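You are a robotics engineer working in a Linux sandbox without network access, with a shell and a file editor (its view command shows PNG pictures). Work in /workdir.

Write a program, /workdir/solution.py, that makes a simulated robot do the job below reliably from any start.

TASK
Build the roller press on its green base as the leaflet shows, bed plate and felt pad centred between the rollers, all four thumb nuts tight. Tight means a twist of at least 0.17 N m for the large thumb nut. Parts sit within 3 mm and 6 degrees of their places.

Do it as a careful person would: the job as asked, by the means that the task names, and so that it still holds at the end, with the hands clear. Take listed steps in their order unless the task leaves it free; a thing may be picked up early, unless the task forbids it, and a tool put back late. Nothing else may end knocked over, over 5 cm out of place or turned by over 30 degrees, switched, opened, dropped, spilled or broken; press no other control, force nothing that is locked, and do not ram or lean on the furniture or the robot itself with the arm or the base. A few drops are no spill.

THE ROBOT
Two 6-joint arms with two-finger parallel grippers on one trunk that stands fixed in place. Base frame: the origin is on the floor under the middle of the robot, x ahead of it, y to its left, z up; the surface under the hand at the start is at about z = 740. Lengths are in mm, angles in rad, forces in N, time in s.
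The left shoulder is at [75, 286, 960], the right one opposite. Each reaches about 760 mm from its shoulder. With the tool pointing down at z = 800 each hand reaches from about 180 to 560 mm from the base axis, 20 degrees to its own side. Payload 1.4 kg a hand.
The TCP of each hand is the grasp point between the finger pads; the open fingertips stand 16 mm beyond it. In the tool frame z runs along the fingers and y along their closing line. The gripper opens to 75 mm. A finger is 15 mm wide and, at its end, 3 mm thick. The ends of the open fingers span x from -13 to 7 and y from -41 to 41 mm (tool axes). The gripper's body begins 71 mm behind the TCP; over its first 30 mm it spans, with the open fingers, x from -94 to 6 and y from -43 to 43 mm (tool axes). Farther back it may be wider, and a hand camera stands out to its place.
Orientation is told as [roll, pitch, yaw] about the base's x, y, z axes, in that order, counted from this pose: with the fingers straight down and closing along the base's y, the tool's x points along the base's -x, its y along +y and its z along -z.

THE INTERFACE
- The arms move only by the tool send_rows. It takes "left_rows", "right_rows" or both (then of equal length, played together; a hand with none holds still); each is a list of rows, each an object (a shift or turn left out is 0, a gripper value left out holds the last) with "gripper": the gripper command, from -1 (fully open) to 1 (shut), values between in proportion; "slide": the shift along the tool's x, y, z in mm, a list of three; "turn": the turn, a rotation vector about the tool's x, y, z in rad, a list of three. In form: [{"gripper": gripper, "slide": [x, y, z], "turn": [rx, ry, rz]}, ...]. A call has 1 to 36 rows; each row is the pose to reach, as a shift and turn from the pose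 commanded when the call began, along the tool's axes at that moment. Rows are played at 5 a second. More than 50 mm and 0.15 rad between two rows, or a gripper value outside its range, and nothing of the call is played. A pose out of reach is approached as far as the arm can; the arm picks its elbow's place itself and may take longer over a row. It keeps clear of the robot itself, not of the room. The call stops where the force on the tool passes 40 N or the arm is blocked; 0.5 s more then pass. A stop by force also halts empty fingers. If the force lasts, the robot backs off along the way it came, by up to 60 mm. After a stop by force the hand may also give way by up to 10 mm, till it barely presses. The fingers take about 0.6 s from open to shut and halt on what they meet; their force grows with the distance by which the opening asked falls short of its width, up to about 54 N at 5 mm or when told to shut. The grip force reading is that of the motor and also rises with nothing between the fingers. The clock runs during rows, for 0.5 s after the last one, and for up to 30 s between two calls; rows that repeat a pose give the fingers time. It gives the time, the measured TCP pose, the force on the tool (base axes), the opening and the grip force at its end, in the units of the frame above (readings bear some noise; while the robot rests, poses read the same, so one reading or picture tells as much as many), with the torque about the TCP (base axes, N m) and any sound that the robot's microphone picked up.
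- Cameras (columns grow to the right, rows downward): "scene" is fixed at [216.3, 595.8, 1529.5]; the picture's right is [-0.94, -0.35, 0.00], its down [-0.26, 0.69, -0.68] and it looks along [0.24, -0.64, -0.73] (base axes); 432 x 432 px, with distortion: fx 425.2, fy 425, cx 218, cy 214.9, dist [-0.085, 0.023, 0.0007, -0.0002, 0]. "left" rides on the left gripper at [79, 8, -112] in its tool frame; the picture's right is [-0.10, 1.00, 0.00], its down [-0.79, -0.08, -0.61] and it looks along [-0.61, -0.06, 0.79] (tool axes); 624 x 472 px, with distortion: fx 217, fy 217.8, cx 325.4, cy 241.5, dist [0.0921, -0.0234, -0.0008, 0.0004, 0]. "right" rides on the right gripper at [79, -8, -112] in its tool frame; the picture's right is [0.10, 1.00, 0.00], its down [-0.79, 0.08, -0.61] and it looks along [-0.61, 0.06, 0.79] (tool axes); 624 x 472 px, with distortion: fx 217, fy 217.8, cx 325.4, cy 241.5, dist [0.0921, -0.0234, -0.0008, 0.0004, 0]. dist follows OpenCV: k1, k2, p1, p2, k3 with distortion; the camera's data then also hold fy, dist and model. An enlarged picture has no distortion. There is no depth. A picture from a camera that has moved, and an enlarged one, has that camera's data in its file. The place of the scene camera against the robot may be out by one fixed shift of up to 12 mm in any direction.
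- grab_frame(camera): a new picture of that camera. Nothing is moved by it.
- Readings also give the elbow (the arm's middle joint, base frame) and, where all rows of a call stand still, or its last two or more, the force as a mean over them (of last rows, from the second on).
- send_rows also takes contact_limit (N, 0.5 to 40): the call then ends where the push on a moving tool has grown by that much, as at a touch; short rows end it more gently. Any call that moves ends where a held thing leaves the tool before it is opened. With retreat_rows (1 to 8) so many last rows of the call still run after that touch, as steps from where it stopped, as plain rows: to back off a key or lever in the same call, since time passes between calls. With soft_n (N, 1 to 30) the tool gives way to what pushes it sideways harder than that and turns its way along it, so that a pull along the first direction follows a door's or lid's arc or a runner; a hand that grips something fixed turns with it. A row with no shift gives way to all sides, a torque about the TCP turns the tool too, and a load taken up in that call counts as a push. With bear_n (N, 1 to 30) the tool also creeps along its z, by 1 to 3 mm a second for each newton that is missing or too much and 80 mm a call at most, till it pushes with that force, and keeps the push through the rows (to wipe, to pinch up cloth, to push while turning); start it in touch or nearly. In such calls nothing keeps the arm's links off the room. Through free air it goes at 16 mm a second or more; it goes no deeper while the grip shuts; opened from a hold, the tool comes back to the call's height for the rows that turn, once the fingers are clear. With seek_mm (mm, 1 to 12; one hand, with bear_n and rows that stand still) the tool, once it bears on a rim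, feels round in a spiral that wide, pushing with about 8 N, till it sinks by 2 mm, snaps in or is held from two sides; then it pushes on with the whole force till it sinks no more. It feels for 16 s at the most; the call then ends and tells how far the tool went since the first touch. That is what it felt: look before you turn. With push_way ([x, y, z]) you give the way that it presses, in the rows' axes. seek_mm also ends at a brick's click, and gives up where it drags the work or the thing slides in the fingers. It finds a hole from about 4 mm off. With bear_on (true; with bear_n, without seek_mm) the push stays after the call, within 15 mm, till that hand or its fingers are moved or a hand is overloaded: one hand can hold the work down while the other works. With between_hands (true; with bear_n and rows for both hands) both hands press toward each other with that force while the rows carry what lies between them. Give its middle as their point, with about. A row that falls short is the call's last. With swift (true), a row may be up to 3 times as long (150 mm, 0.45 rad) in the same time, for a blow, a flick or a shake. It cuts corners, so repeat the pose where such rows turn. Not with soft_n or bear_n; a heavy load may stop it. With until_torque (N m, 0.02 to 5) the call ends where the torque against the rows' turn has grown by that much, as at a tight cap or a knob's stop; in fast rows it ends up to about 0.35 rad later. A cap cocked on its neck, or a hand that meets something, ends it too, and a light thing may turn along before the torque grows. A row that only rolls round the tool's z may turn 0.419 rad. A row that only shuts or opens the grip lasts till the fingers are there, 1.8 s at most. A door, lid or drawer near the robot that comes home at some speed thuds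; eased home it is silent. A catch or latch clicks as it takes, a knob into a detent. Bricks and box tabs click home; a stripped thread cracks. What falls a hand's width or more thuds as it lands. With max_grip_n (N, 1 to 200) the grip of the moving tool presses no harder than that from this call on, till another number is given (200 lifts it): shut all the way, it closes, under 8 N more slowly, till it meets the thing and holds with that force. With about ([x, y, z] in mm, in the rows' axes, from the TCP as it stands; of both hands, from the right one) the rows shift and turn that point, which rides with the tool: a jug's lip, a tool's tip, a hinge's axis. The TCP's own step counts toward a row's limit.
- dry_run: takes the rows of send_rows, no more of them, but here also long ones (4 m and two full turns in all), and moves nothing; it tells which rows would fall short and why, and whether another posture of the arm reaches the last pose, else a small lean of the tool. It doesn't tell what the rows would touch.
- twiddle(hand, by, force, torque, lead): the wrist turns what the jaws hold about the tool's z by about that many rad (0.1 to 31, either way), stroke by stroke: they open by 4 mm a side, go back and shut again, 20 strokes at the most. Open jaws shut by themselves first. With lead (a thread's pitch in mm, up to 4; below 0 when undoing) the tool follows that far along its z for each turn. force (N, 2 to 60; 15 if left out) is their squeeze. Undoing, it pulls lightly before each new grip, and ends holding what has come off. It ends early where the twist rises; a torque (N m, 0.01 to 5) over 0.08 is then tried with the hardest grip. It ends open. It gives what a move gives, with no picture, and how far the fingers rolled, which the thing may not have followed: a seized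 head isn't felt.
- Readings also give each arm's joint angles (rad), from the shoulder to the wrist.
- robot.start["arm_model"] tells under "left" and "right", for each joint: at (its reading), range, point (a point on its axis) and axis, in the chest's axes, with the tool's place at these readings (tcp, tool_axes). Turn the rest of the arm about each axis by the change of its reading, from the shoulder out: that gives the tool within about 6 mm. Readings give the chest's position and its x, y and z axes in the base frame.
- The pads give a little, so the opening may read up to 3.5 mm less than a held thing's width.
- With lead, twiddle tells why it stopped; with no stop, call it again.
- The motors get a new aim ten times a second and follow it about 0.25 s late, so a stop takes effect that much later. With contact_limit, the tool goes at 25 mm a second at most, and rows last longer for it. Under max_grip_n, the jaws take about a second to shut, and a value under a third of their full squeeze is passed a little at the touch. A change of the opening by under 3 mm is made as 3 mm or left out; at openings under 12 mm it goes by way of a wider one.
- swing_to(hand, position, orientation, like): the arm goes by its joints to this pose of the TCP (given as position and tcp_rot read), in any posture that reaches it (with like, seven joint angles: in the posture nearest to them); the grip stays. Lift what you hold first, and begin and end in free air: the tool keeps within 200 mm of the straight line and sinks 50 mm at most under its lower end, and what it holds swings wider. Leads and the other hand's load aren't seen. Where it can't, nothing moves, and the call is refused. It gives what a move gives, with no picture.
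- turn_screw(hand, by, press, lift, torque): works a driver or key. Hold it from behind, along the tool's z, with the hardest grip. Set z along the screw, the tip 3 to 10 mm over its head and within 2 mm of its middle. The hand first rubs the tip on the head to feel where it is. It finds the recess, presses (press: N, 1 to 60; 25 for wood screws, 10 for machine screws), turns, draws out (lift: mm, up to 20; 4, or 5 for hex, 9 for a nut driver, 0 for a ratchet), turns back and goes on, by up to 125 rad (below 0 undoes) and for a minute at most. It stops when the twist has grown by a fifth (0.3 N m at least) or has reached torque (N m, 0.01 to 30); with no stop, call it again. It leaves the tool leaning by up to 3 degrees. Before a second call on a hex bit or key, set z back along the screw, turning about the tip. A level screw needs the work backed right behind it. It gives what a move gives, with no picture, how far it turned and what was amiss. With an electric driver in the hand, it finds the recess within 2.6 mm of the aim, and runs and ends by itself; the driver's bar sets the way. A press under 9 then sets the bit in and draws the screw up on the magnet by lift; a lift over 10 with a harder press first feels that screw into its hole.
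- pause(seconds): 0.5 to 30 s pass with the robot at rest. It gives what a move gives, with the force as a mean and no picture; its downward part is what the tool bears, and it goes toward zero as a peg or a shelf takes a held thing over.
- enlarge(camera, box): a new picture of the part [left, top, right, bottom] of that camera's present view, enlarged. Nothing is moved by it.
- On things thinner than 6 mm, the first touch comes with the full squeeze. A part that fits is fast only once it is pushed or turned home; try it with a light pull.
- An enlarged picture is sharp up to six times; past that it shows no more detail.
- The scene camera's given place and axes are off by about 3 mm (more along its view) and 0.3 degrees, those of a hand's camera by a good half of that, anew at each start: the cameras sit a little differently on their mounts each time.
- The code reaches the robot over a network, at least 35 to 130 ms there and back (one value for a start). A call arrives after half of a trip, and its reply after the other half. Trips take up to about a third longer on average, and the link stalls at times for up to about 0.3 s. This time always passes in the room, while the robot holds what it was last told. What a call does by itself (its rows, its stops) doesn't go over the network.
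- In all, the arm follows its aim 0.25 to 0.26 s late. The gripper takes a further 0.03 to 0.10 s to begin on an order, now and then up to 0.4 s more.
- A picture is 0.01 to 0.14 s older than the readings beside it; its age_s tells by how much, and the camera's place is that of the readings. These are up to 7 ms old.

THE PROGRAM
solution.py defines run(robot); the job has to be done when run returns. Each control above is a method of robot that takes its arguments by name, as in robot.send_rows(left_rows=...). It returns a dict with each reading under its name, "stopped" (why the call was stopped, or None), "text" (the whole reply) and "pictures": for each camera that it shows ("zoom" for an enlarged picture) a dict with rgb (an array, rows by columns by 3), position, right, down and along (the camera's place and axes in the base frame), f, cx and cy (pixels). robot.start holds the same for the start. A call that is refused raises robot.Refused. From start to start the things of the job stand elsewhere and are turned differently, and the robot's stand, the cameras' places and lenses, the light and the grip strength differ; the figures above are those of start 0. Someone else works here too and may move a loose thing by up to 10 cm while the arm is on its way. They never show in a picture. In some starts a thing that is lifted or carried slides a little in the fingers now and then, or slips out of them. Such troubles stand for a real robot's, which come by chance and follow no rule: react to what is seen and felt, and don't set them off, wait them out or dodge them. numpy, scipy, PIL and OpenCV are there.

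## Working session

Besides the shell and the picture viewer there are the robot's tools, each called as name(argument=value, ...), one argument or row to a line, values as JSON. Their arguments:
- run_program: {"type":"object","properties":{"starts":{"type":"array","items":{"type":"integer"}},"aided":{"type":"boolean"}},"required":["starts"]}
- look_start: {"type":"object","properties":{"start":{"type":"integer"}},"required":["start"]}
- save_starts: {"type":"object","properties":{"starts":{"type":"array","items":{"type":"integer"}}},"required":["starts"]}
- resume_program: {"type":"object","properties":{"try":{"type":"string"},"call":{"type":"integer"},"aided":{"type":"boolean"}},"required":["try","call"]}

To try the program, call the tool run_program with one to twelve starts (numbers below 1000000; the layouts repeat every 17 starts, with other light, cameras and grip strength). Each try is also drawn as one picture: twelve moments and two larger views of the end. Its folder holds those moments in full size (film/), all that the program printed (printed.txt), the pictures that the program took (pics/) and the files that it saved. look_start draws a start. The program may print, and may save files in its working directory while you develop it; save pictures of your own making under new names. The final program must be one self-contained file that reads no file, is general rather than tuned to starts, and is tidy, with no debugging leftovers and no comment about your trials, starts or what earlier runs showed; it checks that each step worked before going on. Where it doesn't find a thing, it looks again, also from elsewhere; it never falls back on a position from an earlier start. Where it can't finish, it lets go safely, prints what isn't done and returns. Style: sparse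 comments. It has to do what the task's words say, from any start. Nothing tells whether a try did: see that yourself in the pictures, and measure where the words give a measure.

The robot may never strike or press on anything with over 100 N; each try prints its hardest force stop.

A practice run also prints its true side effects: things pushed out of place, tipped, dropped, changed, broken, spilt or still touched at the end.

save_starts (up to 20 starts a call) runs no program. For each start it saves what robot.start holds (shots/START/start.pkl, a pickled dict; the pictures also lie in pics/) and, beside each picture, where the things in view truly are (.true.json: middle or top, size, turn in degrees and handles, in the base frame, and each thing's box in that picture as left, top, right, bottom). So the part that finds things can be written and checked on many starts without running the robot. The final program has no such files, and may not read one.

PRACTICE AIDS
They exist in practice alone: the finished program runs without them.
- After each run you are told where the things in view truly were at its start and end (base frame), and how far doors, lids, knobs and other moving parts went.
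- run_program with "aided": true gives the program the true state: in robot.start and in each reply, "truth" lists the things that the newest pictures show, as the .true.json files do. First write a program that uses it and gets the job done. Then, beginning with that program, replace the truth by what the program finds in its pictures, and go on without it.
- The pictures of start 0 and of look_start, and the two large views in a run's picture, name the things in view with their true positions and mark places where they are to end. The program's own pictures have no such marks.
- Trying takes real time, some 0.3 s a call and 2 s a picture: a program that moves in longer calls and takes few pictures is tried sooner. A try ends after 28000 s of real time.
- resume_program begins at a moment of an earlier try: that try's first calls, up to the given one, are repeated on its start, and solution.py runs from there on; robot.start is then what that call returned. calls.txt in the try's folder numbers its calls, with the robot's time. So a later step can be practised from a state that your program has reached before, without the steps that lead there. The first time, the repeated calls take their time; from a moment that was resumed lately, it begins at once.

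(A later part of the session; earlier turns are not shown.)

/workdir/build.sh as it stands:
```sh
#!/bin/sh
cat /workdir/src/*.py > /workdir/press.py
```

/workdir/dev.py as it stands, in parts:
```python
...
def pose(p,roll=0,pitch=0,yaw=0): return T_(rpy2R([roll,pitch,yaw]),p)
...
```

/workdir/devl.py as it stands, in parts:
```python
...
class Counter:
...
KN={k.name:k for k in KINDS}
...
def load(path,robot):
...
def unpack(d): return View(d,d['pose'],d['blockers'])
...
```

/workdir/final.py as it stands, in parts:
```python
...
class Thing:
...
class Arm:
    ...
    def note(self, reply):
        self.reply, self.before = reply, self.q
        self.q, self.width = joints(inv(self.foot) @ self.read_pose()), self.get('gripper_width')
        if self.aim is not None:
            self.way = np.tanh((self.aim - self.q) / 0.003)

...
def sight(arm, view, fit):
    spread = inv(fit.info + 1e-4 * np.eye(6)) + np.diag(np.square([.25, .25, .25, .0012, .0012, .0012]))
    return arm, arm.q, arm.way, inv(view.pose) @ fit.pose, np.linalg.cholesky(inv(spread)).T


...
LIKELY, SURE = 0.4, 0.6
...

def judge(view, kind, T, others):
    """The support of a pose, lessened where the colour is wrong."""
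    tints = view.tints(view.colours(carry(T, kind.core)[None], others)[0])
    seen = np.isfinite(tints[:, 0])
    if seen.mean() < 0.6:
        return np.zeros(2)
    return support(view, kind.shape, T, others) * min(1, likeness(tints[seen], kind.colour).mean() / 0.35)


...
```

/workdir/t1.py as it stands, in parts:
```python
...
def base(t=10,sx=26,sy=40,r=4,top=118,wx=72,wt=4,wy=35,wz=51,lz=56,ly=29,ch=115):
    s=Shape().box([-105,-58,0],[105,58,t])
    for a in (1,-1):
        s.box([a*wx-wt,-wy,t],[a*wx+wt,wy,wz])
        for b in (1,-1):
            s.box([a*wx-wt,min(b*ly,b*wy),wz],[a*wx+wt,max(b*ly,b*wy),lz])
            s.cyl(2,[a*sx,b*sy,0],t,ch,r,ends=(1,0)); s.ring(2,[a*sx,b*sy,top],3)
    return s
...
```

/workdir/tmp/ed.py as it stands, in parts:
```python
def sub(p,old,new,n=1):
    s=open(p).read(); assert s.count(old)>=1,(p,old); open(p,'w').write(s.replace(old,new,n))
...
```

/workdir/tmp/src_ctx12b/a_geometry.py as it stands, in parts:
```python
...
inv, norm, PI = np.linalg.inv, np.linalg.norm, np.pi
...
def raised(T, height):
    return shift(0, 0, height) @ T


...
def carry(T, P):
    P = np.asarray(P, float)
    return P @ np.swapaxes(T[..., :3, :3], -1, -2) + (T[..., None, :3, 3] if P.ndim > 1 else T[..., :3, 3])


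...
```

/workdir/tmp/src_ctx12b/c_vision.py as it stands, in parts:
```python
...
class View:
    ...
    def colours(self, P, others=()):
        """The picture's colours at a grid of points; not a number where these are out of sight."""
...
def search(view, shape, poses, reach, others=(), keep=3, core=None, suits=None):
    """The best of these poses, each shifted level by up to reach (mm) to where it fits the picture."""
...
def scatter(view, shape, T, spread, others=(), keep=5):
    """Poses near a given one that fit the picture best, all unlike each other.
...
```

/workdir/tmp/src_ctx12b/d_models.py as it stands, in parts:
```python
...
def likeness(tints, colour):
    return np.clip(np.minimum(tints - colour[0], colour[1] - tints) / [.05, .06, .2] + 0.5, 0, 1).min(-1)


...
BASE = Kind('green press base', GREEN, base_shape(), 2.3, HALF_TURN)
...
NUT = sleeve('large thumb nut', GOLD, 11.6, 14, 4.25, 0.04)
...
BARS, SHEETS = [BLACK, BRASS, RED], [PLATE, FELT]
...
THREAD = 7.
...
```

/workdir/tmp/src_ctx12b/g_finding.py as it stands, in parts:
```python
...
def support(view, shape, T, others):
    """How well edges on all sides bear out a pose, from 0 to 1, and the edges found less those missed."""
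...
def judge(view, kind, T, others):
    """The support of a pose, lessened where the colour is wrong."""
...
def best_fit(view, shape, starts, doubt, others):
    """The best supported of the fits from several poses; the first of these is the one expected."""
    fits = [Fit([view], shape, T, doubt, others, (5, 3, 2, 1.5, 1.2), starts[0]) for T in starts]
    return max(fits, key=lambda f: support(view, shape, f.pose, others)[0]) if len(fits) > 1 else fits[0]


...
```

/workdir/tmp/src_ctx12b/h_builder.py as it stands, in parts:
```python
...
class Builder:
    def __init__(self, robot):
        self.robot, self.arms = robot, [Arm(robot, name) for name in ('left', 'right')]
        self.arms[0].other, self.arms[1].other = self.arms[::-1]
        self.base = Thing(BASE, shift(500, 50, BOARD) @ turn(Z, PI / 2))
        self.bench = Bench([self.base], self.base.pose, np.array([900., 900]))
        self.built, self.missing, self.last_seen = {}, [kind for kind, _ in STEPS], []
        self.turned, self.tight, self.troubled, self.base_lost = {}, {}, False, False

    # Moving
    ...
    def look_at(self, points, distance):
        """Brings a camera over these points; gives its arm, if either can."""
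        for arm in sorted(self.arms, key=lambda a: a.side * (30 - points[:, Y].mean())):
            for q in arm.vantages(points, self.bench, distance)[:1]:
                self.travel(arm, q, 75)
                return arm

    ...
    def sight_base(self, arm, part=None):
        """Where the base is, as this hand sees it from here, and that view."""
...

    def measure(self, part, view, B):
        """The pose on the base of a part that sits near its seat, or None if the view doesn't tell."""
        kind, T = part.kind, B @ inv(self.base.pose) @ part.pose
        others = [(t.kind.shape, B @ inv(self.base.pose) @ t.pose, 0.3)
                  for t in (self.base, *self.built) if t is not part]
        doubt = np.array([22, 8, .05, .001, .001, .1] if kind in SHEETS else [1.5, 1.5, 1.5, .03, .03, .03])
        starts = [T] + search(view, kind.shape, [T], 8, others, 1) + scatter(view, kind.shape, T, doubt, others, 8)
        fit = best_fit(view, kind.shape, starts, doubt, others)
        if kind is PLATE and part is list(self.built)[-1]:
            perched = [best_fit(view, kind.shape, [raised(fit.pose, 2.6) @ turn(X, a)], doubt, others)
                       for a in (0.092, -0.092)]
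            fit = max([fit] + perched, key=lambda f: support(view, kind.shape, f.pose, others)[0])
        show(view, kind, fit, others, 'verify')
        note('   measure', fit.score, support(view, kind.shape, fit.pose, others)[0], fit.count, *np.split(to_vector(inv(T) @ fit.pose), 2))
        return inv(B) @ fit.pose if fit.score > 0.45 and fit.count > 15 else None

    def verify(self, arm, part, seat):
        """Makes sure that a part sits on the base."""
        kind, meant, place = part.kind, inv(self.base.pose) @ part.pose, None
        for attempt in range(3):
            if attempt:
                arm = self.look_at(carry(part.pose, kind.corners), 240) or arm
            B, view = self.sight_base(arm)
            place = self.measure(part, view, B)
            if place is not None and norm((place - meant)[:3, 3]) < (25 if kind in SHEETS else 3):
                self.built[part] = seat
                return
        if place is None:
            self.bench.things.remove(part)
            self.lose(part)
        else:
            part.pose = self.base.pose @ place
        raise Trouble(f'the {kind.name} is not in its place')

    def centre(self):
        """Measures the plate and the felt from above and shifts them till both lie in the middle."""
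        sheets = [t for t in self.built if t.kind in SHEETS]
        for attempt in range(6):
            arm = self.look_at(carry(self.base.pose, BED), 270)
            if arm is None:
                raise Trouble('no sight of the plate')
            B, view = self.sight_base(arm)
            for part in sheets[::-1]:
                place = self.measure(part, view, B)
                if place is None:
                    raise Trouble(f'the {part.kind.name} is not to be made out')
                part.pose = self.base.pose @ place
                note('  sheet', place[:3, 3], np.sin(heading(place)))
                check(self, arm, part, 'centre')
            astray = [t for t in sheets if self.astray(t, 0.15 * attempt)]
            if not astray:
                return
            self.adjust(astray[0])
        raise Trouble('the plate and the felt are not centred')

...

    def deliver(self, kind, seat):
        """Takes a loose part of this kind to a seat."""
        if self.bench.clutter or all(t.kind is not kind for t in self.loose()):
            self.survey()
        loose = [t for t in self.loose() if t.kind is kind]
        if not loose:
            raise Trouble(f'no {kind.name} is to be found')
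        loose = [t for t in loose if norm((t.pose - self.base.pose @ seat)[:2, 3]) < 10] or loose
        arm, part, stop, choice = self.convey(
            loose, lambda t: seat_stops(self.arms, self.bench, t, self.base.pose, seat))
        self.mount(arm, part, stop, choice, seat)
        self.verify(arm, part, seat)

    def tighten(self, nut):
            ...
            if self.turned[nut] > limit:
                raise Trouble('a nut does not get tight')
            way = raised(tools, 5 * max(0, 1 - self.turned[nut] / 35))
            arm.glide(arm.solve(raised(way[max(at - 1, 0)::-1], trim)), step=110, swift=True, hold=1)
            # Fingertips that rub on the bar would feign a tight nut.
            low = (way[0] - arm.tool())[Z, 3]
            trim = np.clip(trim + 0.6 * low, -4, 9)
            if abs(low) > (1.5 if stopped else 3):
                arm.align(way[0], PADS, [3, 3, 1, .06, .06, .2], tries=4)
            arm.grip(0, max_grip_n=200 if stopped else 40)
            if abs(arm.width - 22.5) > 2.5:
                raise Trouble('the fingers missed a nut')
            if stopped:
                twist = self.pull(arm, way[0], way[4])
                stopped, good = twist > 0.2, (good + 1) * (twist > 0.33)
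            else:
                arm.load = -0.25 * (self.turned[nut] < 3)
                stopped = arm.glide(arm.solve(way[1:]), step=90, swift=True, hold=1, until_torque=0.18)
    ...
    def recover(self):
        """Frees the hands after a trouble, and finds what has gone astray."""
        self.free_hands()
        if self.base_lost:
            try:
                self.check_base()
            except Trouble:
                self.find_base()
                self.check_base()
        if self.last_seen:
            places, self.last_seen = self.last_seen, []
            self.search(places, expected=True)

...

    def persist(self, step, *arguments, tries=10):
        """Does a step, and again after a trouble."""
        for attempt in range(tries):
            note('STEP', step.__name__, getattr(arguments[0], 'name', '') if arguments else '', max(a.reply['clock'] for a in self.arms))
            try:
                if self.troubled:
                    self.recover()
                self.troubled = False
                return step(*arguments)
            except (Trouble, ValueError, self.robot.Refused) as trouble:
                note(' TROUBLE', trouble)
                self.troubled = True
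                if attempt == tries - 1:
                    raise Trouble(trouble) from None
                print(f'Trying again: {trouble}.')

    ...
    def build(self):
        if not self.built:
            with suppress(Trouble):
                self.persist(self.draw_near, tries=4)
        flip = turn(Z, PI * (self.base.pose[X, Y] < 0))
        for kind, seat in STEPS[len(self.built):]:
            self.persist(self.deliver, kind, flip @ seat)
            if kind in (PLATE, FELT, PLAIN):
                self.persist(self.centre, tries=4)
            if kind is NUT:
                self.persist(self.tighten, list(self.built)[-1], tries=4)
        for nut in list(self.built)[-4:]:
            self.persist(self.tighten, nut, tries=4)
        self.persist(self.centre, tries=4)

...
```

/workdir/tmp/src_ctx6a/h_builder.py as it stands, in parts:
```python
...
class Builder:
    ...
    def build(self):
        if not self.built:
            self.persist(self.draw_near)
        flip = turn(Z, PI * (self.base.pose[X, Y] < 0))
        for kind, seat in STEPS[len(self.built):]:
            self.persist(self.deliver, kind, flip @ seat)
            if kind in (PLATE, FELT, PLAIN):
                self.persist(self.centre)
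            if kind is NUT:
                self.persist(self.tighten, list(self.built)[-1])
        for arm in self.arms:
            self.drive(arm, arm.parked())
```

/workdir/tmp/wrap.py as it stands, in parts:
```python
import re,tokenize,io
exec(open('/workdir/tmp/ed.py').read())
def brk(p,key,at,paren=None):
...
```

```bash
cd /workdir && for d in runs/04[2-8]_* runs/05[0-2]_*; do echo -n "$d $(ls $d/dbg 2>/dev/null | wc -l) $(ls $d/*.ck 2>/dev/null | wc -l); "; done; echo; sed -n 175,360p src/f_planner.py
```

```text
runs/042_start0 88 9; runs/042_start1 366 31; runs/042_start10 326 31; runs/042_start13 50 7; runs/042_start14 228 22; runs/042_start15 260 22; runs/042_start3 106 12; runs/042_start5 46 9; runs/042_start6 334 31; runs/043_start0 80 4; runs/043_start13 8 4; runs/043_start14 24 4; runs/043_start15 18 4; runs/043_start2 82 4; runs/044_start0 324 31; runs/044_start11 144 14; runs/044_start12 409 24; runs/044_start14 329 31; runs/044_start15 296 31; runs/044_start16 338 31; runs/044_start2 285 31; runs/044_start4 282 31; runs/044_start7 322 31; runs/044_start8 262 31; runs/044_start9 275 31; runs/045_start11 370 31; runs/046_start103 0 0; runs/046_start104 0 0; runs/046_start105 0 0; runs/046_start107 0 0; runs/046_start108 0 0; runs/046_start109 0 0; runs/046_start112 0 0; runs/046_start113 0 0; runs/046_start114 0 0; runs/046_start115 0 0; runs/046_start116 0 0; runs/046_start118 0 0; runs/047_start114 0 0; runs/048_start114 0 0; runs/050_start114 0 1; runs/051_start114 4 0; runs/052_start114 98 11; 
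def resting_stops(arms, bench, part, rests, reserved=()):
    kind, stops = part.kind, []
    things = [t for t in bench.things if t is not part or t.kind in PROPPED] + list(reserved)
    for spot, rest in itertools.product(free_spots(bench, part, things), rests):
        for yaw in np.arange(6) * PI / 6 if kind not in (SPACER, NUT) else [0]:
            pose = shift(*spot) @ turn(Z, yaw) @ rest
            gap = min(t.gap(kind, pose, 3) for t in things)
            if gap > 12 and bench.inward(carry(pose, kind.corners)).min() > 6:
                stops.append(Stop(arms, bench, part, pose, extra=1.0 * (rest[Z, 3] > 22)))
    return stops


def free_place(arm, bench, pose, avoid=()):
    """The tool pose at which the held part, lying as in this pose over the origin, has most room on the board."""
    kind, n, things = arm.held.kind, 8000, bench.things + list(avoid)
    P = shift(RNG.uniform(250, 560, n), RNG.uniform(-420, 480, n)) @ turn(Z, RNG.uniform(-PI, PI, n)) @ pose
    T = P @ inv(arm.held.pose)
    cost = sum(strain(arm, U) for U in (T, raised(T, HOVER))) + 0.01 * np.abs(P[:, X, 3] - 400)
    cost += np.maximum(8 - bench.inward(carry(P, kind.corners)).min(1), 0) * min(1, 20 / kind.radius)
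    P, T, cost = (c[np.argsort(cost)[:1500]] for c in (P, T, cost))
    gaps = np.array([t.gap(kind, P, 5) for t in things])
    cost += 0.1 * np.maximum([[35 + 25 * (t.kind in PROPPED)] for t in things] - gaps, 0).max(0)
    cost += 4 * np.maximum(8 - gaps.min(0), 0)
    T, cost = (c[np.argsort(cost)[:150]] for c in (T, cost))
    cost += 4 * np.maximum(8 - clearance(T, min(arm.width + 12, 75), bench.things), 0)
    cost += cramp(arm, T) + cramp(arm, raised(T, HOVER))
    return T[cost.argmin()]


def seat_stops(arms, bench, part, base, seat):
    kind, risk = part.kind, 0.25 * (part.kind is not NUT)
    return [Stop(arms, bench, part, raised(base @ seat, drop), rises(kind, raised(seat, drop)), drop, risk * drop)
            for drop in ((THREAD,) if kind is NUT else (0, 3, 6, 10))]


def plan(arms, bench, part, goals, relayed):
    """Moves that bring a part to one of the goals, straight or by way of other places."""
    kind, relays, turns = part.kind, [], [(0., 0.)]
    if relayed:
        rests = kind.rests[:1] if part.pose[Z, Z] > 0.9 or kind not in BARS else kind.rests
        relays = resting_stops(arms, bench, part, rests)
        if kind in BARS:
            turns = [(skew, 0.) for skew in (0, -.25, .25, -.5, .5)]
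        elif kind in SHEETS:
            turns = list(itertools.product((0, -.12, .12, -.2, .2, -.26, .26),
                                           (0, -.08, .08) if kind is PLATE else (0,)))
    return cheapest(Stop(arms, bench, part, part.pose, turns=turns), goals, relays, kind.risks)


def odd_grasp(arms, bench, part):
    """The best of many chance grasps, for a part that lies too awkwardly for the usual ones: cost, arm and pinch.
    The fingers may close askew or aslant, and so turn the part their way."""
    kind, n, best = part.kind, 20000, (NEVER, None, None)
    others, sunk = [t for t in bench.things if t is not part], max(bench.sunk(kind, part.pose), 0)
    for (closing, half, spots, _, risk), skew in itertools.product(kind.faces, np.arange(-4, 5) / 5):
        width, plane = 2 * np.abs(closing[:3, Y]) @ half, 1 - np.abs(closing[:3, Y])
        opening = min(width / np.cos(skew) + 11 + 24 * abs(np.tan(skew)), 75)
        if abs(skew) * width > 14 or skew and kind not in BARS + SHEETS:
            continue
        tips = (spots[RNG.integers(len(spots), size=n)] + RNG.uniform(-1, 1, (n, 3)) * np.minimum(half + 9, 24)) * plane
        G = shift(*tips.T) @ closing @ turn(Y, RNG.uniform(-PI, PI, n)) @ shift(0, 0, -FINGER[0, 0])
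        twins = kind.twins[RNG.integers(len(kind.twins), size=n)]
        keep = (part.pose @ twins @ G)[:, Z, Z] < -0.45
        G, twins = G[keep], twins[keep]
        T = part.pose @ twins @ G
        tilt = (RNG.uniform(-7, 7, len(T)) / opening - T[:, Z, Y]) * (RNG.uniform(size=len(T)) < 0.7)
        tilt = np.clip(tilt, -6 / width, 6 / width)
        poor, count = kind.insecurity(inv(part.pose @ twins) @ raised(T, 1 + np.abs(tilt) * width / 2), half)
        cost = (risk + 1.5 * poor + NEVER * (count < 4) + twist_cost(kind, G, width, skew, tilt)
                + 10 * max(abs(skew) - 0.6, 0))
        twist = twists(T, skew, tilt)
        T = twisted(T, twist, pads(T))
        strains = np.array([np.maximum(strain(arm, T), strain(arm, lifted(T, HOVER))) for arm in arms])
        points = np.vstack([hand_points(opening), hand_points(width)[:32]])
        H = carry(T, points)
        room = (H[..., Z] - bench.ground(H) - np.clip(-0.06 * points[:, Z], 0, 3)).min(1)
        cost += strains.min(0) + np.where(room > -0.5, 0.4 * np.maximum(2.5 - room, 0) ** 2, NEVER)
        for i in np.argsort(cost)[:300]:
            if cost[i] < best[0]:
                arm, path = arms[strains[:, i].argmin()], lifted(T[i], np.array([0, 8, HOVER]))
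                turned = spun(part.pose, skew * np.array([0.5, 1]), pads(T[i]))
                gap = clearance(path, opening, [part], 8).min()
                if gap > 1 and bench.sunk(kind, turned).max() < sunk + 2 and (
                        not skew or min(t.gap(kind, turned, 3).min() for t in others) > 2):
                    total = (cost[i] + cramp(arm, path, opening).max() + 0.3 * max(4 - gap, 0)
                             + pinch_cost(clearance(path, opening, others, 8).min()))
                    best = min(best, (total, arm, (twins[i] @ G[i], width, opening, twist[i])), key=lambda b: b[0])
    return best


def drag_way(arms, bench, part):
    """The best of many chance ways to drag a part nearer under the shut fingers: arm, first tool pose and shift.
    A corner of the fingertips hooks into a bar's hole."""
    kind, R, n, best = part.kind, part.pose[:3, :3], 3000, (NEVER, None, None, None)
    others, sunk = [t for t in bench.things if t is not part], max(bench.sunk(kind, part.pose), 0)
    hole = 26 * R[:, X] * (kind in BARS and abs(R[Z, Z]) > 0.8)
    for arm, length, way in itertools.product(arms, (140, 100, 60), turn(Z, np.arange(72) * PI / 36)[:, :3, X]):
        moved, out = shift(*np.outer(np.linspace(10, length, 8), way).T) @ part.pose, (part.pose - arm.foot)[:2, 3]
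        far, top = norm(out + length * way[:2]), np.abs(R[Z]).argmax()
        spot = part.pose[:3, 3] + np.sign(hole @ way) * hole + np.sign(R[Z, top]) * kind.half[top] * R[:, top]
        climb = (BOARD - TABLE + 3) * (not part.flat and bench.inward(spot) > max(bench.inward(part.pose[:3, 3]), -12))
        if (far > norm(out) - 10 or 0.3 * far > best[0] or bench.sunk(kind, moved).max() > sunk + climb + 2
                or min(t.gap(kind, moved, 3).min() for t in others) < 4):
            continue
        T = (turn(Z, np.arctan2(out[Y], out[X]) + RNG.normal(0, 0.4, n)) @ turn(Y, -RNG.uniform(0, 1.1, n))
             @ turn(Z, RNG.uniform(-2.2, 2.2, n)) @ DOWN)
        tips = carry(T, hand_points(0)[:8])
        lowest = tips[..., 2:] < tips[..., 2:].min(1, keepdims=True) + 1.5
        T = shift(*(spot - (tips * lowest).sum(1) / lowest.sum(1)).T) @ T
        paths = np.array([raised(T, 25), T, shift(*length / 2 * way) @ T, shift(*length * way) @ T])
        cost = strain(arm, paths).max(0) + pinch_cost(bench.headroom(paths, 0).min(0) - 5 + climb) + 0.3 * far
        cost += 3 * (np.abs(T[:, Z, X]) < 0.4)
        for i in np.argsort(cost)[:20]:
            if cost[i] < best[0] and clearance(raised(T[i:i + 1], 4), 0, [part], 8).min() > 1.5:
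                total = (cost[i] + cramp(arm, paths[:, i], 0).max()
                         + pinch_cost(clearance(paths[:, i], 0, others, 8).min()))
                best = min(best, (total, arm, T[i], length * way), key=lambda b: b[0])
    return best[1:]


def sweeping(base, goal):
    """The base at some places on its way to a goal."""
    return [Thing(BASE, B) for B in between(base.pose, goal, np.array([.25, .5, .75, 1]))]


def in_the_way(bench, base, goal):
    ghosts = sweeping(base, goal)
    return [t for t in bench.things if t is not base
            and min(g.gap(t.kind, t.pose, 4) for g in ghosts) < min(14, base.gap(t.kind, t.pose, 4) - 1)]


def site(arms, bench, base):
    """Where the base is best to work on, of the places that both hands can bring it to; None if it may stay."""
    def reach(B):
        studs = carry(B, [(x, y, 0) for x, y in STUDS])
        far = np.array([norm(studs[:, :2] - arm.foot[:2, 3], axis=1) for arm in arms])
        return max(far.min(0).max(), 475) + 0.4 * max(far.max(), 550) + 0.05 * norm((B - base.pose)[:2, 3])

    best, least = None, reach(base.pose) - 10
    for goal in sorted((shift(x, y) @ base.pose for x in range(0, -151, -10) for y in range(-60, 61, 15)), key=reach):
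        if reach(goal) < least and bench.inward(carry(goal, BASE.corners)).min() > 0:
            cost = reach(goal) + sum({NUT: 12, RED: 20, BLACK: 20, BRASS: 20, SPACER: 20}.get(t.kind, NEVER)
                                     for t in in_the_way(bench, base, goal))
            if cost < least and wall_grips(arms, bench, base, goal):
                best, least = goal, cost
    return best


def wall_grips(arms, bench, base, goal):
    """How the arms take the walls on their sides, in the base's frame, with the wrists well apart."""
    choices, costs, wrists = [], [], []
    for arm in arms:
        side, near = arm.side * np.sign(base.pose[Y, X]), -np.sign(base.pose[X, Y])
        G = np.array([shift(72 * side, y * near, 45) @ turn(Z, yaw) @ turn(Y, pitch) @ DOWN @ shift(0, 0, -12)
                      for y in (0, 8, 16) for yaw in (PI / 2, -PI / 2) for pitch in np.radians(np.arange(-54, 55, 6))])
        cost = sum(strain(arm, raised(B @ G, h)) for B in (base.pose, goal) for h in (0, 80)) + 0.1 * np.abs(G[:, Y, 3])
        cost += pinch_cost(np.min([bench.clearance(raised(base.pose @ G, h), 28) for h in (0, 20, 50)], 0))
        choices.append(G)
        costs.append(np.where((cost < 30) & arm.allows(arm.solve(goal @ G)), cost, NEVER))
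        wrists.append((arm.foot @ chain(arm.solve(base.pose @ G))[4])[:, :2, 3])
    total = np.add.outer(*costs) + 0.4 * np.maximum(165 - norm(wrists[0][:, None] - wrists[1], axis=2), 0)
    pair = np.unravel_index(total.argmin(), total.shape)
    return {arm: G[i] for arm, G, i in zip(arms, choices, pair) if total.min() < NEVER}


def strokes(arms, bench, nut):
    """The widest swing round a nut that an arm can make: the arm and its tool poses, clockwise."""
    angles, best = np.arange(0, 4 * PI, STROKE_STEP), (0., None, None)
    others = [t for t in bench.things if t is not nut]
    for arm, tilt in itertools.product(arms, np.radians([0, 8, 16, 24, 32, 40])):
        G = shift(0, 0, -1.5 + 5 * np.sin(tilt)) @ turn(Y, -tilt) @ DOWN @ shift(5 * np.tan(tilt), 0, -FINGER[0, 0])
        T = shift(*nut.pose[:3, 3]) @ turn(Z, -angles) @ G
        q = arm.solve(T)
        ok = arm.allows(q, 0.1) & (q[:, 2] > 0.75)
        ok[ok] = (clearance(T[ok], 40, others, 8) > 2) & arm.allows(arm.solve(raised(T[ok], 35)))
        breaks = ~(ok[1:] & ok[:-1]) | (np.abs(np.diff(q, axis=0)).max(1) > 0.5)
        run = max(np.split(np.arange(len(T)), np.flatnonzero(breaks) + 1), key=len)
        run = run[max(0, len(run) - 28) // 2:][:28]
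        worth = (angles[run[-1]] - angles[run[0]]) * (1 - 0.6 * tilt) * min(1, q[run, 2].min())
        if worth > best[0]:
            best = worth, arm, T[run]
    return best[1:]
```

```bash
cd /workdir && cat > tmp/seat_eval.py <<'E'
import sys; sys.path.insert(0,'/workdir')
from devl import *
import glob
press.show=lambda *a:None; press.note=lambda *a:None
def rate(view,kind,T,others):
    doubt = np.array([22, 8, .05, .001, .001, .1] if kind in SHEETS else [1.5, 1.5, 1.5, .03, .03, .03])
    starts = [T] + search(view, kind.shape, [T], 8, others, 1) + scatter(view, kind.shape, T, doubt, others, 8)
    fit = best_fit(view, kind.shape, starts, doubt, others)
    tints = view.tints(view.colours(carry(fit.pose, kind.core)[None], others)[0]); seen=np.isfinite(tints[:,0])
    return fit.score,fit.count,support(view,kind.shape,fit.pose,others)[0],seen.mean(),likeness(tints[seen],kind.colour).mean() if seen.any() else 0,judge(view,kind,fit.pose,others)[0],norm((fit.pose-T)[:3,3])
out=[]
for d in sys.argv[2:]:
    b=load(d+'/s19.ck',None); built=list(b.built.items()); k=-1; lastB=None
    for f in sorted(glob.glob(d+'/dbg/*.pkl')):
        v,name,T,others,tag=pickle.load(open(f,'rb'))
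        if tag=='base': lastB=T
        if tag!='verify': continue
        n=len(others)-1
        if n>=19 or built[n][0].kind.name!=name or n==k: continue
        k=n; view=unpack(v); arm=min(b.arms,key=lambda a:abs(np.sign((inv(v['blockers'][0][1])@v['pose'])[1,3])-a.side)); view.wood=arm.wood
        out.append((d[5:],n,name,1,*rate(view,KN[name],T,others)))
        if n<18:
            p,seat=built[n+1]
            out.append((d[5:],n+1,p.kind.name,0,*rate(view,p.kind,raised(lastB@seat,THREAD*(p.kind is NUT)),others+[(KN[name].shape,T,.3)])))
pickle.dump(out,open(sys.argv[1],'wb'))
E
export OMP_NUM_THREADS=1; (python tmp/seat_eval.py tmp/se1.pkl runs/044_start{0,14,15,16,2} & python tmp/seat_eval.py tmp/se2.pkl runs/044_start{4,7,8,9} runs/045_start11; wait); python - <<'E'
import pickle,numpy as np
np.set_printoptions(precision=2,suppress=True,linewidth=200)
o=pickle.load(open('/workdir/tmp/se1.pkl','rb'))+pickle.load(open('/workdir/tmp/se2.pkl','rb'))
print('score count support seen like judge off')
for name in dict.fromkeys(x[2] for x in o):
    for pos in (1,0):
        A=np.array([x[4:] for x in o if x[2]==name and x[3]==pos])
        print(name,pos,len(A),'min',A.min(0),'med',np.median(A,0),'max',A.max(0))
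E
```

```text
Traceback (most recent call last):
  File "/workdir/tmp/seat_eval.py", line 13, in <module>
    b=load(d+'/s19.ck',None); built=list(b.built.items()); k=-1; lastB=None
  File "/workdir/devl.py", line 29, in load
    n,obj=U(open(path,'rb')).load()
            ~~~~^^^^^^^^^^^
FileNotFoundError: [Errno 2] No such file or directory: 'runs/044_start4/s19.ck'
Traceback (most recent call last):
  File "/workdir/tmp/seat_eval.py", line 13, in <module>
    b=load(d+'/s19.ck',None); built=list(b.built.items()); k=-1; lastB=None
  File "/workdir/devl.py", line 29, in load
    n,obj=U(open(path,'rb')).load()
            ~~~~^^^^^^^^^^^
FileNotFoundError: [Errno 2] No such file or directory: 'runs/044_start0/s19.ck'
Traceback (most recent call last):
  File "<stdin>", line 3, in <module>
FileNotFoundError: [Errno 2] No such file or directory: '/workdir/tmp/se1.pkl'
```

```bash
cd /workdir && ls runs/044_start0/ | tr '\n' ' '; sed -i 's/s19.ck/s18.ck/; s/n>=19/n>=18/; s/if n<18/if n<17/' tmp/seat_eval.py
cat > tmp/se_show.py <<'E'
import pickle,numpy as np
np.set_printoptions(precision=2,suppress=True,linewidth=200)
o=pickle.load(open('/workdir/tmp/se1.pkl','rb'))+pickle.load(open('/workdir/tmp/se2.pkl','rb'))
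print('score count support seen like judge off')
for name in dict.fromkeys(x[2] for x in o):
    for pos in (1,0):
        A=np.array([x[4:] for x in o if x[2]==name and x[3]==pos])
        print(name[:9],pos,len(A),'min',A.min(0),'med',np.median(A,0),'max',A.max(0))
E
export OMP_NUM_THREADS=1; (python tmp/seat_eval.py tmp/se1.pkl runs/044_start{0,14,15,16,2} & python tmp/seat_eval.py tmp/se2.pkl runs/044_start{4,7,8,9} runs/045_start11; wait); python tmp/se_show.py
```

```text
calls.txt dbg log.txt p.ck printed.txt s0calibrate.ck s0d.ck s0find_base.ck s0survey.ck s1.ck s10.ck s11.ck s12.ck s12c.ck s13.ck s14.ck s15.ck s15t.ck s16.ck s16t.ck s17.ck s17t.ck s18.ck s18c.ck s18t.ck s2.ck s3.ck s4.ck s4c.ck s5.ck s5c.ck s6.ck s7.ck s8.ck s9.ck solution.py score count support seen like judge off
black sad 1 20 min [ 0.54 36.44  0.46  0.    0.    0.    0.02] med [ 0.67 89.25  0.58  0.38  0.89  0.    0.09] max [  0.86 139.92   0.79   0.65   1.     0.69   0.41]
black sad 0 10 min [  0.12 102.75   0.1    0.45   0.     0.     1.62] med [  0.15 115.79   0.12   0.79   0.     0.     2.01] max [  0.23 134.29   0.18   0.85   0.01   0.     4.63]
drive rol 1 10 min [  0.78 162.49   0.67   0.82   0.75   0.67   0.01] med [  0.84 186.77   0.75   0.91   0.87   0.75   0.13] max [  0.88 191.17   0.82   0.95   0.93   0.82   0.73]
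drive rol 0 10 min [ 0.28 70.3   0.2   0.55  0.    0.    1.87] med [  0.31 181.96   0.23   0.9    0.     0.     3.16] max [  0.35 189.1    0.25   0.9    0.     0.     3.72]
press bed 1 10 min [  0.36 153.86   0.26   1.     1.     0.26   0.02] med [  0.92 164.41   0.86   1.     1.     0.86   0.36] max [  0.97 170.87   0.95   1.     1.     0.95   0.59]
press bed 0 10 min [  0.22 246.74   0.16   0.93   0.15   0.08   5.5 ] med [  0.27 259.25   0.2    0.96   0.16   0.09   8.94] max [  0.31 285.39   0.23   0.97   0.18   0.12  22.61]
hard felt 1 10 min [ 0.67 94.56  0.54  1.    1.    0.54  0.  ] med [ 0.87 99.58  0.78  1.    1.    0.78  0.01] max [  0.95 124.5    0.92   1.     1.     0.92   0.27]
hard felt 0 10 min [ 0.31 79.63  0.23  1.    0.    0.   13.26] med [ 0.57 89.11  0.41  1.    0.    0.   21.86] max [  0.7  121.67   0.49   1.     0.     0.    31.59]
white spa 1 40 min [ 0.45 16.91  0.37  0.1   0.45  0.    0.01] med [ 0.92 32.01  0.86  0.38  0.9   0.    0.24] max [ 1.   47.58  1.    0.53  1.    0.    0.54]
white spa 0 40 min [0. 0. 0. 0. 0. 0. 0.] med [ 0.21 27.05  0.19  0.42  0.07  0.    0.65] max [ 0.48 45.02  0.38  0.65  0.66  0.18  3.87]
brass sad 1 10 min [  0.65 144.64   0.51   0.45   0.8    0.     0.05] med [  0.82 154.47   0.77   0.6    1.     0.58   0.22] max [  0.87 160.87   0.83   0.62   1.     0.83   0.44]
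brass sad 0 20 min [ 0.13 73.11  0.1   0.47  0.    0.    0.92] med [  0.28 153.94   0.22   0.88   0.     0.     7.91] max [  0.43 211.83   0.32   0.95   0.03   0.01  10.06]
```

```bash
cd /workdir && python - <<'E'
s=open('tmp/seat_eval.py').read()
s=s.replace("""        n=len(others)-1
        if n>=18 or built[n][0].kind.name!=name or n==k: continue
""","""        n=min((i for i in range(18) if built[i][0].kind.name==name),key=lambda i:norm((lastB@built[i][1]-T)[:3,3]))
        if n<=k: continue
        others=[(BASE.shape,lastB,.3)]+[(p.kind.shape,lastB@s,.3) for p,s in built[:n]]
""")
open('tmp/seat_eval.py','w').write(s)
E
export OMP_NUM_THREADS=1; (python tmp/seat_eval.py tmp/se1.pkl runs/044_start{0,14,15,16,2} & python tmp/seat_eval.py tmp/se2.pkl runs/044_start{4,7,8,9} runs/045_start11; wait); python tmp/se_show.py
```

```text
score count support seen like judge off
black sad 1 20 min [ 0.54 36.44  0.46  0.    0.    0.    0.02] med [ 0.67 89.25  0.58  0.38  0.89  0.    0.09] max [  0.86 139.92   0.79   0.65   1.     0.69   0.41]
black sad 0 10 min [  0.12 102.75   0.1    0.45   0.     0.     1.62] med [  0.15 115.79   0.12   0.79   0.     0.     2.01] max [  0.23 134.29   0.18   0.85   0.01   0.     4.63]
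drive rol 1 10 min [  0.78 162.49   0.67   0.82   0.75   0.67   0.01] med [  0.84 186.77   0.75   0.91   0.87   0.75   0.13] max [  0.88 191.17   0.82   0.95   0.93   0.82   0.73]
drive rol 0 10 min [ 0.28 70.3   0.2   0.55  0.    0.    1.87] med [  0.31 181.96   0.23   0.9    0.     0.     3.16] max [  0.35 189.1    0.25   0.9    0.     0.     3.72]
press bed 1 10 min [  0.36 153.86   0.26   1.     1.     0.26   0.02] med [  0.92 164.41   0.86   1.     1.     0.86   0.36] max [  0.97 170.87   0.95   1.     1.     0.95   0.59]
press bed 0 10 min [  0.22 246.74   0.16   0.93   0.15   0.08   5.5 ] med [  0.27 259.25   0.2    0.96   0.16   0.09   8.94] max [  0.31 285.39   0.23   0.97   0.18   0.12  22.61]
hard felt 1 10 min [ 0.67 94.56  0.54  1.    1.    0.54  0.  ] med [ 0.86 99.58  0.77  1.    1.    0.77  0.01] max [  0.95 124.5    0.92   1.     1.     0.92   0.13]
hard felt 0 10 min [ 0.31 79.63  0.23  1.    0.    0.   13.26] med [ 0.57 89.11  0.41  1.    0.    0.   21.86] max [  0.7  121.67   0.49   1.     0.     0.    31.59]
white spa 1 40 min [ 0.36 16.83  0.37  0.1   0.45  0.    0.01] med [ 0.92 32.01  0.86  0.38  0.89  0.    0.24] max [ 1.   47.58  1.    0.53  1.    0.    0.54]
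white spa 0 40 min [0. 0. 0. 0. 0. 0. 0.] med [ 0.23 26.16  0.19  0.42  0.09  0.    0.7 ] max [ 0.48 43.45  0.35  0.65  0.66  0.18  3.87]
brass sad 1 10 min [  0.65 144.64   0.51   0.45   0.8    0.     0.05] med [  0.82 154.47   0.77   0.6    1.     0.58   0.22] max [  0.87 160.87   0.83   0.62   1.     0.83   0.44]
brass sad 0 20 min [ 0.13 68.22  0.1   0.47  0.    0.    0.92] med [  0.29 154.69   0.23   0.88   0.     0.     8.05] max [  0.43 211.85   0.32   0.95   0.03   0.02  10.06]
```

```bash
cd /workdir && python - <<'E'
import sys; sys.path.insert(0,'/workdir')
from devl import *
import glob,collections
for d in sorted(glob.glob('runs/0[2-5]*')):
    fs=sorted(glob.glob(d+'/dbg/*.pkl'))
    c=collections.Counter()
    for f in fs:
        try: x=pickle.load(open(f,'rb'))
        except Exception: continue
        if x[-1]=='verify': c[x[1][:5]]+=1
    if c: print(d,len(fs),len(glob.glob(d+'/dbg/*.jpg')),dict(c))
E
```

```text
runs/035_start3 84 84 {'black': 2, 'drive': 3, 'press': 4, 'hard ': 12}
runs/035_start8 49 49 {'black': 2, 'drive': 1, 'press': 1, 'hard ': 6}
runs/039_start8 88 88 {'drive': 1, 'press': 5, 'hard ': 4, 'white': 4, 'brass': 2, 'plain': 1, 'red b': 1}
runs/041_start8 15 15 {'large': 2}
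runs/042_start0 44 44 {'black': 2, 'drive': 1}
runs/042_start1 183 183 {'black': 3, 'drive': 1, 'press': 5, 'hard ': 4, 'white': 4, 'brass': 2, 'plain': 1, 'red b': 2, 'large': 4}
runs/042_start10 163 163 {'black': 2, 'drive': 1, 'press': 11, 'hard ': 6, 'white': 4, 'brass': 2, 'plain': 1, 'red b': 2, 'large': 4}
runs/042_start13 25 25 {'black': 1}
runs/042_start14 114 114 {'black': 2, 'drive': 1, 'press': 4, 'hard ': 3, 'white': 4, 'brass': 2, 'plain': 1, 'red b': 1}
runs/042_start15 130 130 {'black': 2, 'drive': 1, 'press': 7, 'hard ': 5, 'white': 4, 'brass': 2, 'plain': 1, 'red b': 1}
runs/042_start3 53 53 {'black': 2, 'drive': 1, 'press': 5, 'hard ': 6}
runs/042_start5 23 23 {'black': 2, 'drive': 1}
runs/042_start6 167 167 {'black': 2, 'drive': 1, 'press': 9, 'hard ': 8, 'white': 4, 'brass': 2, 'plain': 1, 'red b': 2, 'large': 4}
runs/044_start0 153 171 {'black': 2, 'drive': 1, 'press': 6, 'hard ': 3, 'white': 4, 'brass': 1}
runs/044_start11 71 73 {'black': 2, 'drive': 1, 'press': 5, 'hard ': 3, 'white': 1}
runs/044_start12 199 210 {'black': 2, 'drive': 1, 'press': 4, 'hard ': 3, 'white': 7, 'brass': 1}
runs/044_start14 157 172 {'black': 2, 'drive': 1, 'press': 6, 'hard ': 4, 'white': 4, 'brass': 1}
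runs/044_start15 137 159 {'black': 2, 'drive': 1, 'press': 5, 'hard ': 3, 'white': 4, 'brass': 1}
runs/044_start16 161 177 {'black': 2, 'drive': 1, 'press': 5, 'hard ': 2, 'white': 4, 'brass': 1}
runs/044_start2 135 150 {'black': 2, 'drive': 1, 'press': 3, 'hard ': 2, 'white': 4, 'brass': 1}
runs/044_start4 132 150 {'black': 2, 'drive': 1, 'press': 3, 'hard ': 2, 'white': 4, 'brass': 1}
runs/044_start7 152 170 {'black': 2, 'drive': 1, 'press': 6, 'hard ': 4, 'white': 4, 'brass': 1}
runs/044_start8 117 145 {'black': 2, 'drive': 1, 'press': 4, 'hard ': 2, 'white': 4, 'brass': 1}
runs/044_start9 118 157 {'black': 2, 'drive': 1, 'press': 4, 'hard ': 3, 'white': 4, 'brass': 1}
runs/045_start11 177 193 {'black': 2, 'drive': 1, 'press': 4, 'hard ': 3, 'white': 4, 'brass': 1}
runs/051_start114 2 2 {'red b': 1}
runs/052_start114 49 49 {'red b': 2, 'large': 4, 'hard ': 1, 'press': 1}
```

```bash
cd /workdir && export OMP_NUM_THREADS=1; cp tmp/se1.pkl tmp/se1a.pkl; cp tmp/se2.pkl tmp/se2a.pkl; (python tmp/seat_eval.py tmp/se1.pkl runs/042_start{1,10} & python tmp/seat_eval.py tmp/se2.pkl runs/042_start6 runs/052_start114; wait); python tmp/se_show.py
```

```text
score count support seen like judge off
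black sad 1 6 min [0.67 8.42 0.   0.   0.   0.   0.01] med [ 0.73 95.74  0.61  0.38  0.94  0.    0.05] max [  0.85 115.83   0.8    0.68   1.     0.63   0.31]
black sad 0 3 min [  0.1  116.09   0.09   0.8    0.     0.     1.91] med [  0.13 123.18   0.09   0.8    0.     0.     6.8 ] max [  0.16 128.36   0.12   0.85   0.     0.     6.87]
drive rol 1 3 min [  0.84 159.2    0.75   0.8    0.75   0.75   0.07] med [  0.85 181.31   0.76   0.85   0.81   0.76   0.22] max [  0.87 185.38   0.8    0.88   0.89   0.8    0.44]
drive rol 0 3 min [ 0.29 55.23  0.21  0.25  0.    0.    0.95] med [ 0.35 62.74  0.27  0.53  0.    0.    2.34] max [  0.4  207.73   0.28   0.95   0.03   0.02   5.4 ]
press bed 1 3 min [  0.76 158.03   0.57   1.     1.     0.57   0.4 ] med [  0.83 163.84   0.65   1.     1.     0.65   0.45] max [  0.92 165.98   0.81   1.     1.     0.81   6.72]
press bed 0 3 min [  0.26 230.44   0.19   0.88   0.16   0.09   6.55] med [  0.26 244.92   0.2    0.95   0.16   0.1    9.92] max [  0.3  269.49   0.22   0.95   0.22   0.12  19.83]
hard felt 1 3 min [ 0.84 96.32  0.73  1.    0.47  0.73  0.01] med [  0.85 100.44   0.76   1.     1.     0.76   0.02] max [  0.86 105.7    0.76   1.     1.     0.76   0.03]
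hard felt 0 3 min [ 0.53 81.61  0.38  1.    0.    0.   14.77] med [ 0.64 90.03  0.46  1.    0.    0.   19.98] max [ 0.66 90.43  0.47  1.    0.01  0.01 21.96]
white spa 1 12 min [ 0.57 15.98  0.58  0.2   0.61  0.    0.05] med [ 0.92 30.95  0.81  0.34  0.83  0.    0.22] max [ 1.   43.05  1.    0.45  1.    0.    0.41]
white spa 0 12 min [0. 0. 0. 0. 0. 0. 0.] med [ 0.22 32.63  0.17  0.41  0.12  0.    1.05] max [ 0.35 47.71  0.28  0.62  0.64  0.16  3.34]
brass sad 1 6 min [  0.8  140.95   0.77   0.53   0.95   0.     0.02] med [  0.84 186.98   0.81   0.56   1.     0.     0.19] max [  0.87 193.52   0.84   0.62   1.     0.82   0.21]
brass sad 0 6 min [  0.15 147.42   0.12   0.7    0.     0.     6.39] med [  0.26 205.69   0.2    0.9    0.     0.     7.02] max [  0.29 232.71   0.22   0.95   0.     0.    10.17]
plain ste 1 3 min [  0.7  118.02   0.62   0.97   0.96   0.62   0.1 ] med [  0.77 118.7    0.72   0.97   0.99   0.72   0.15] max [  0.88 134.66   0.85   1.     1.     0.85   0.43]
plain ste 0 3 min [  0.25 113.89   0.22   0.8    0.37   0.22   0.83] med [  0.25 114.05   0.22   0.95   0.66   0.22   1.57] max [  0.26 114.11   0.23   0.95   0.67   0.23   3.88]
red bar 1 8 min [ 0.73 69.47  0.63  0.47  0.69  0.    0.08] med [  0.85 113.54   0.78   0.6    0.95   0.71   0.52] max [  0.9  138.02   0.85   0.78   1.     0.85   1.23]
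red bar 0 7 min [ 0.3  76.68  0.23  0.35  0.    0.    3.67] med [ 0.47 82.74  0.35  0.47  0.    0.    6.34] max [  0.55 103.99   0.41   0.72   0.     0.     7.09]
large thu 1 16 min [ 0.53 70.28  0.47  0.75  0.08  0.21  0.03] med [ 0.84 77.94  0.77  0.85  0.94  0.75  0.15] max [ 1.   88.35  1.    0.93  1.    1.    0.51]
large thu 0 16 min [0. 0. 0. 0. 0. 0. 0.] med [ 0.14 66.31  0.11  0.82  0.    0.    1.02] max [ 0.27 89.24  0.2   0.93  0.17  0.1   6.3 ]
```

```bash
cd /workdir && cp -r src tmp/src_ctx13a && python - <<'E'
exec(open('tmp/ed.py').read())
sub(g,'''def judge(view, kind, T, others):
    """The support of a pose, lessened where the colour is wrong."""''','''def judge(view, kind, T, others, share=0.6):
    """The support of a pose, lessened where the colour is wrong. share: how much of the part has to be in sight."""''')
sub(g,'if seen.mean() < 0.6:','if seen.mean() < share:')
sub(h,'''        self.turned, self.tight, self.troubled, self.base_lost = {}, {}, False, False
''','''        self.due, self.turned, self.tight, self.troubled, self.base_lost = None, {}, {}, False, False
''')
sub(h,'''    def measure(self, part, view, B):
        """The pose on the base of a part that sits near its seat, or None if the view doesn't tell."""
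        kind, T = part.kind, B @ inv(self.base.pose) @ part.pose
        others = [(t.kind.shape, B @ inv(self.base.pose) @ t.pose, 0.3)
                  for t in (self.base, *self.built) if t is not part]
''','''    def screens(self, part, B):
        """What may hide a part on the base, if the base is seen at this pose."""
        return [(t.kind.shape, B @ inv(self.base.pose) @ t.pose, 0.3)
                for t in (self.base, *self.built) if t is not part]

    def measure(self, part, view, B):
        """The pose on the base of a part that sits near its seat, or None if the view doesn't tell."""
        kind, T, others = part.kind, B @ inv(self.base.pose) @ part.pose, self.screens(part, B)
''')
sub(h,'''            B, view = self.sight_base(arm)
            place = self.measure(part, view, B)
            if place is not None and norm((place - meant)[:3, 3]) < (25 if kind in SHEETS else 3):
                self.built[part] = seat
                return
''','''            B, view = self.sight_base(arm)
            part.pose = self.base.pose @ meant
            place = self.measure(part, view, B)
            if place is not None and norm((place - meant)[:3, 3]) < (25 if kind in SHEETS else 3):
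                self.built[part], self.due = seat, None
                return
''')
sub(h,'''    def centre(self):''','''    def check_seat(self, kind, seat):
        """Looks whether a missing part has fallen into its seat."""
        meant = raised(seat, THREAD * (kind is NUT))
        for _ in range(2):
            arm = kind in self.missing and self.look_at(carry(self.base.pose @ meant, kind.corners), 240)
            if arm:
                B, view = self.sight_base(arm)
                part = Thing(kind, self.base.pose @ meant)
                place = self.measure(part, view, B)
                note('  seat', place is not None and judge(view, kind, B @ place, self.screens(part, B), 0.1)[0])
                if place is not None and judge(view, kind, B @ place, self.screens(part, B), 0.1)[0] > LIKELY:
                    self.missing.remove(kind)
                    self.bench.things.append(part)
                    return self.verify(arm, part, seat)

    def centre(self):''')
sub(h,'''    def deliver(self, kind, seat):
        """Takes a loose part of this kind to a seat."""
''','''    def deliver(self):
        """Takes a loose part to the seat that is due, if that is still empty."""
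        if not self.due:
            return
        kind, seat = self.due
''')
sub(h,'''        if self.last_seen:
            places,''','''        if self.due and all(norm(p - self.base.pose[:3, 3]) < 70 for p in self.last_seen):
            self.check_seat(*self.due)
        if self.last_seen:
            places,''')
sub(h,'''            self.persist(self.deliver, kind, flip @ seat)
''','''            self.due = kind, flip @ seat
            self.persist(self.deliver, tries=14)
''')
sub(h,"def persist(self, step, *arguments, tries=10):","def persist(self, step, *arguments, tries=4):")
sub(h,", tries=4)\n            if kind is NUT",")\n            if kind is NUT")
sub(h,"self.persist(self.draw_near, tries=4)","self.persist(self.draw_near)")
sub(h,"list(self.built)[-1], tries=4)","list(self.built)[-1])")
sub(h,"self.persist(self.tighten, nut, tries=4)","self.persist(self.tighten, nut)")
sub(h,"self.persist(self.centre, tries=4)","self.persist(self.centre)")
sub(h,"getattr(arguments[0], 'name', '') if arguments else ''","self.due and self.due[0].name")
sub('make_final.py',"self.persist(self.draw_near, tries=4)","self.persist(self.draw_near)",2)
E
grep -n "persist" src/h_builder.py; ./build.sh && python make_final.py && diff final.py solution.py | head -120
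```

```text
674:    def persist(self, step, *arguments, tries=4):
695:            self.persist(step, tries=3)
700:                self.persist(self.draw_near)
704:            self.persist(self.deliver, tries=14)
706:                self.persist(self.centre)
708:                self.persist(self.tighten, list(self.built)[-1])
710:            self.persist(self.tighten, nut)
711:        self.persist(self.centre)
1560,1561c1560,1561
< def judge(view, kind, T, others, share=0.6):
<     """The support of a pose, lessened where the colour is wrong. share: how much of the part has to be in sight."""
---
> def judge(view, kind, T, others):
>     """The support of a pose, lessened where the colour is wrong."""
1564c1564
<     if seen.mean() < share:
---
>     if seen.mean() < 0.6:
1685c1685
<         self.due, self.turned, self.tight, self.troubled, self.base_lost = None, {}, {}, False, False
---
>         self.turned, self.tight, self.troubled, self.base_lost = {}, {}, False, False
1982,1986d1981
<     def screens(self, part, B):
<         """What may hide a part on the base, if the base is seen at this pose."""
<         return [(t.kind.shape, B @ inv(self.base.pose) @ t.pose, 0.3)
<                 for t in (self.base, *self.built) if t is not part]
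< 
1989c1984,1986
<         kind, T, others = part.kind, B @ inv(self.base.pose) @ part.pose, self.screens(part, B)
---
>         kind, T = part.kind, B @ inv(self.base.pose) @ part.pose
>         others = [(t.kind.shape, B @ inv(self.base.pose) @ t.pose, 0.3)
>                   for t in (self.base, *self.built) if t is not part]
2006d2002
<             part.pose = self.base.pose @ meant
2009c2005
<                 self.built[part], self.due = seat, None
---
>                 self.built[part] = seat
2018,2031d2013
<     def check_seat(self, kind, seat):
<         """Looks whether a missing part has fallen into its seat."""
<         meant = raised(seat, THREAD * (kind is NUT))
<         for _ in range(2):
<             arm = kind in self.missing and self.look_at(carry(self.base.pose @ meant, kind.corners), 240)
<             if arm:
<                 B, view = self.sight_base(arm)
<                 part = Thing(kind, self.base.pose @ meant)
<                 place = self.measure(part, view, B)
<                 if place is not None and judge(view, kind, B @ place, self.screens(part, B), 0.1)[0] > LIKELY:
<                     self.missing.remove(kind)
<                     self.bench.things.append(part)
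<                     return self.verify(arm, part, seat)
< 
2152,2156c2134,2135
<     def deliver(self):
<         """Takes a loose part to the seat that is due, if that is still empty."""
<         if not self.due:
<             return
<         kind, seat = self.due
---
>     def deliver(self, kind, seat):
>         """Takes a loose part of this kind to a seat."""
2287,2288d2265
<         if self.due and all(norm(p - self.base.pose[:3, 3]) < 70 for p in self.last_seen):
<             self.check_seat(*self.due)
2305c2282
<     def persist(self, step, *arguments, tries=4):
---
>     def persist(self, step, *arguments, tries=10):
2328c2305
<             self.persist(self.draw_near)
---
>             self.persist(self.draw_near, tries=4)
2331,2332c2308
<             self.due = kind, flip @ seat
<             self.persist(self.deliver, tries=14)
---
>             self.persist(self.deliver, kind, flip @ seat)
2334c2310
<                 self.persist(self.centre)
---
>                 self.persist(self.centre, tries=4)
2336c2312
<                 self.persist(self.tighten, list(self.built)[-1])
---
>                 self.persist(self.tighten, list(self.built)[-1], tries=4)
2338,2339c2314,2315
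<             self.persist(self.tighten, nut)
<         self.persist(self.centre)
---
>             self.persist(self.tighten, nut, tries=4)
>         self.persist(self.centre, tries=4)
```

```bash
cd /workdir && for r in 1033 1029 1031; do echo $r; grep -n swing runs/053_start$r/calls.txt | awk '{printf "%s:%s ", $1,$2}' | sed -E 's/[0-9]+:([0-9]+:)/\1/g'; echo; done
```

```text
1033
1:1.3 2:3.0 161:374.4 311:674.7 324:701.7 369:826.2 460:1005.9 491:1091.8 512:1149.7 650:1408.7 668:1434.3 725:1537.1 747:1580.3 775:1647.3 844:1793.2 930:1976.5 1017:2156.2 1099:2331.7 1195:2477.9 1197:2482.5 
1029
1:1.3 2:3.0 157:361.4 173:394.0 205:449.1 237:504.2 255:534.0 275:576.1 318:660.5 434:879.8 691:1434.5 693:1439.3 822:1699.5 910:1875.5 995:2048.7 1072:2209.8 1166:2348.6 1168:2353.0 
1031
1:1.6 2:3.3 734:1432.3 736:1437.3 762:1482.0 764:1489.3 781:1526.8 783:1534.0 805:1576.7 807:1583.7 826:1629.0 828:1632.8 931:1847.8 1014:2020.1 1096:2188.5 1171:2347.5 1333:2598.1 1335:2602.5 
```

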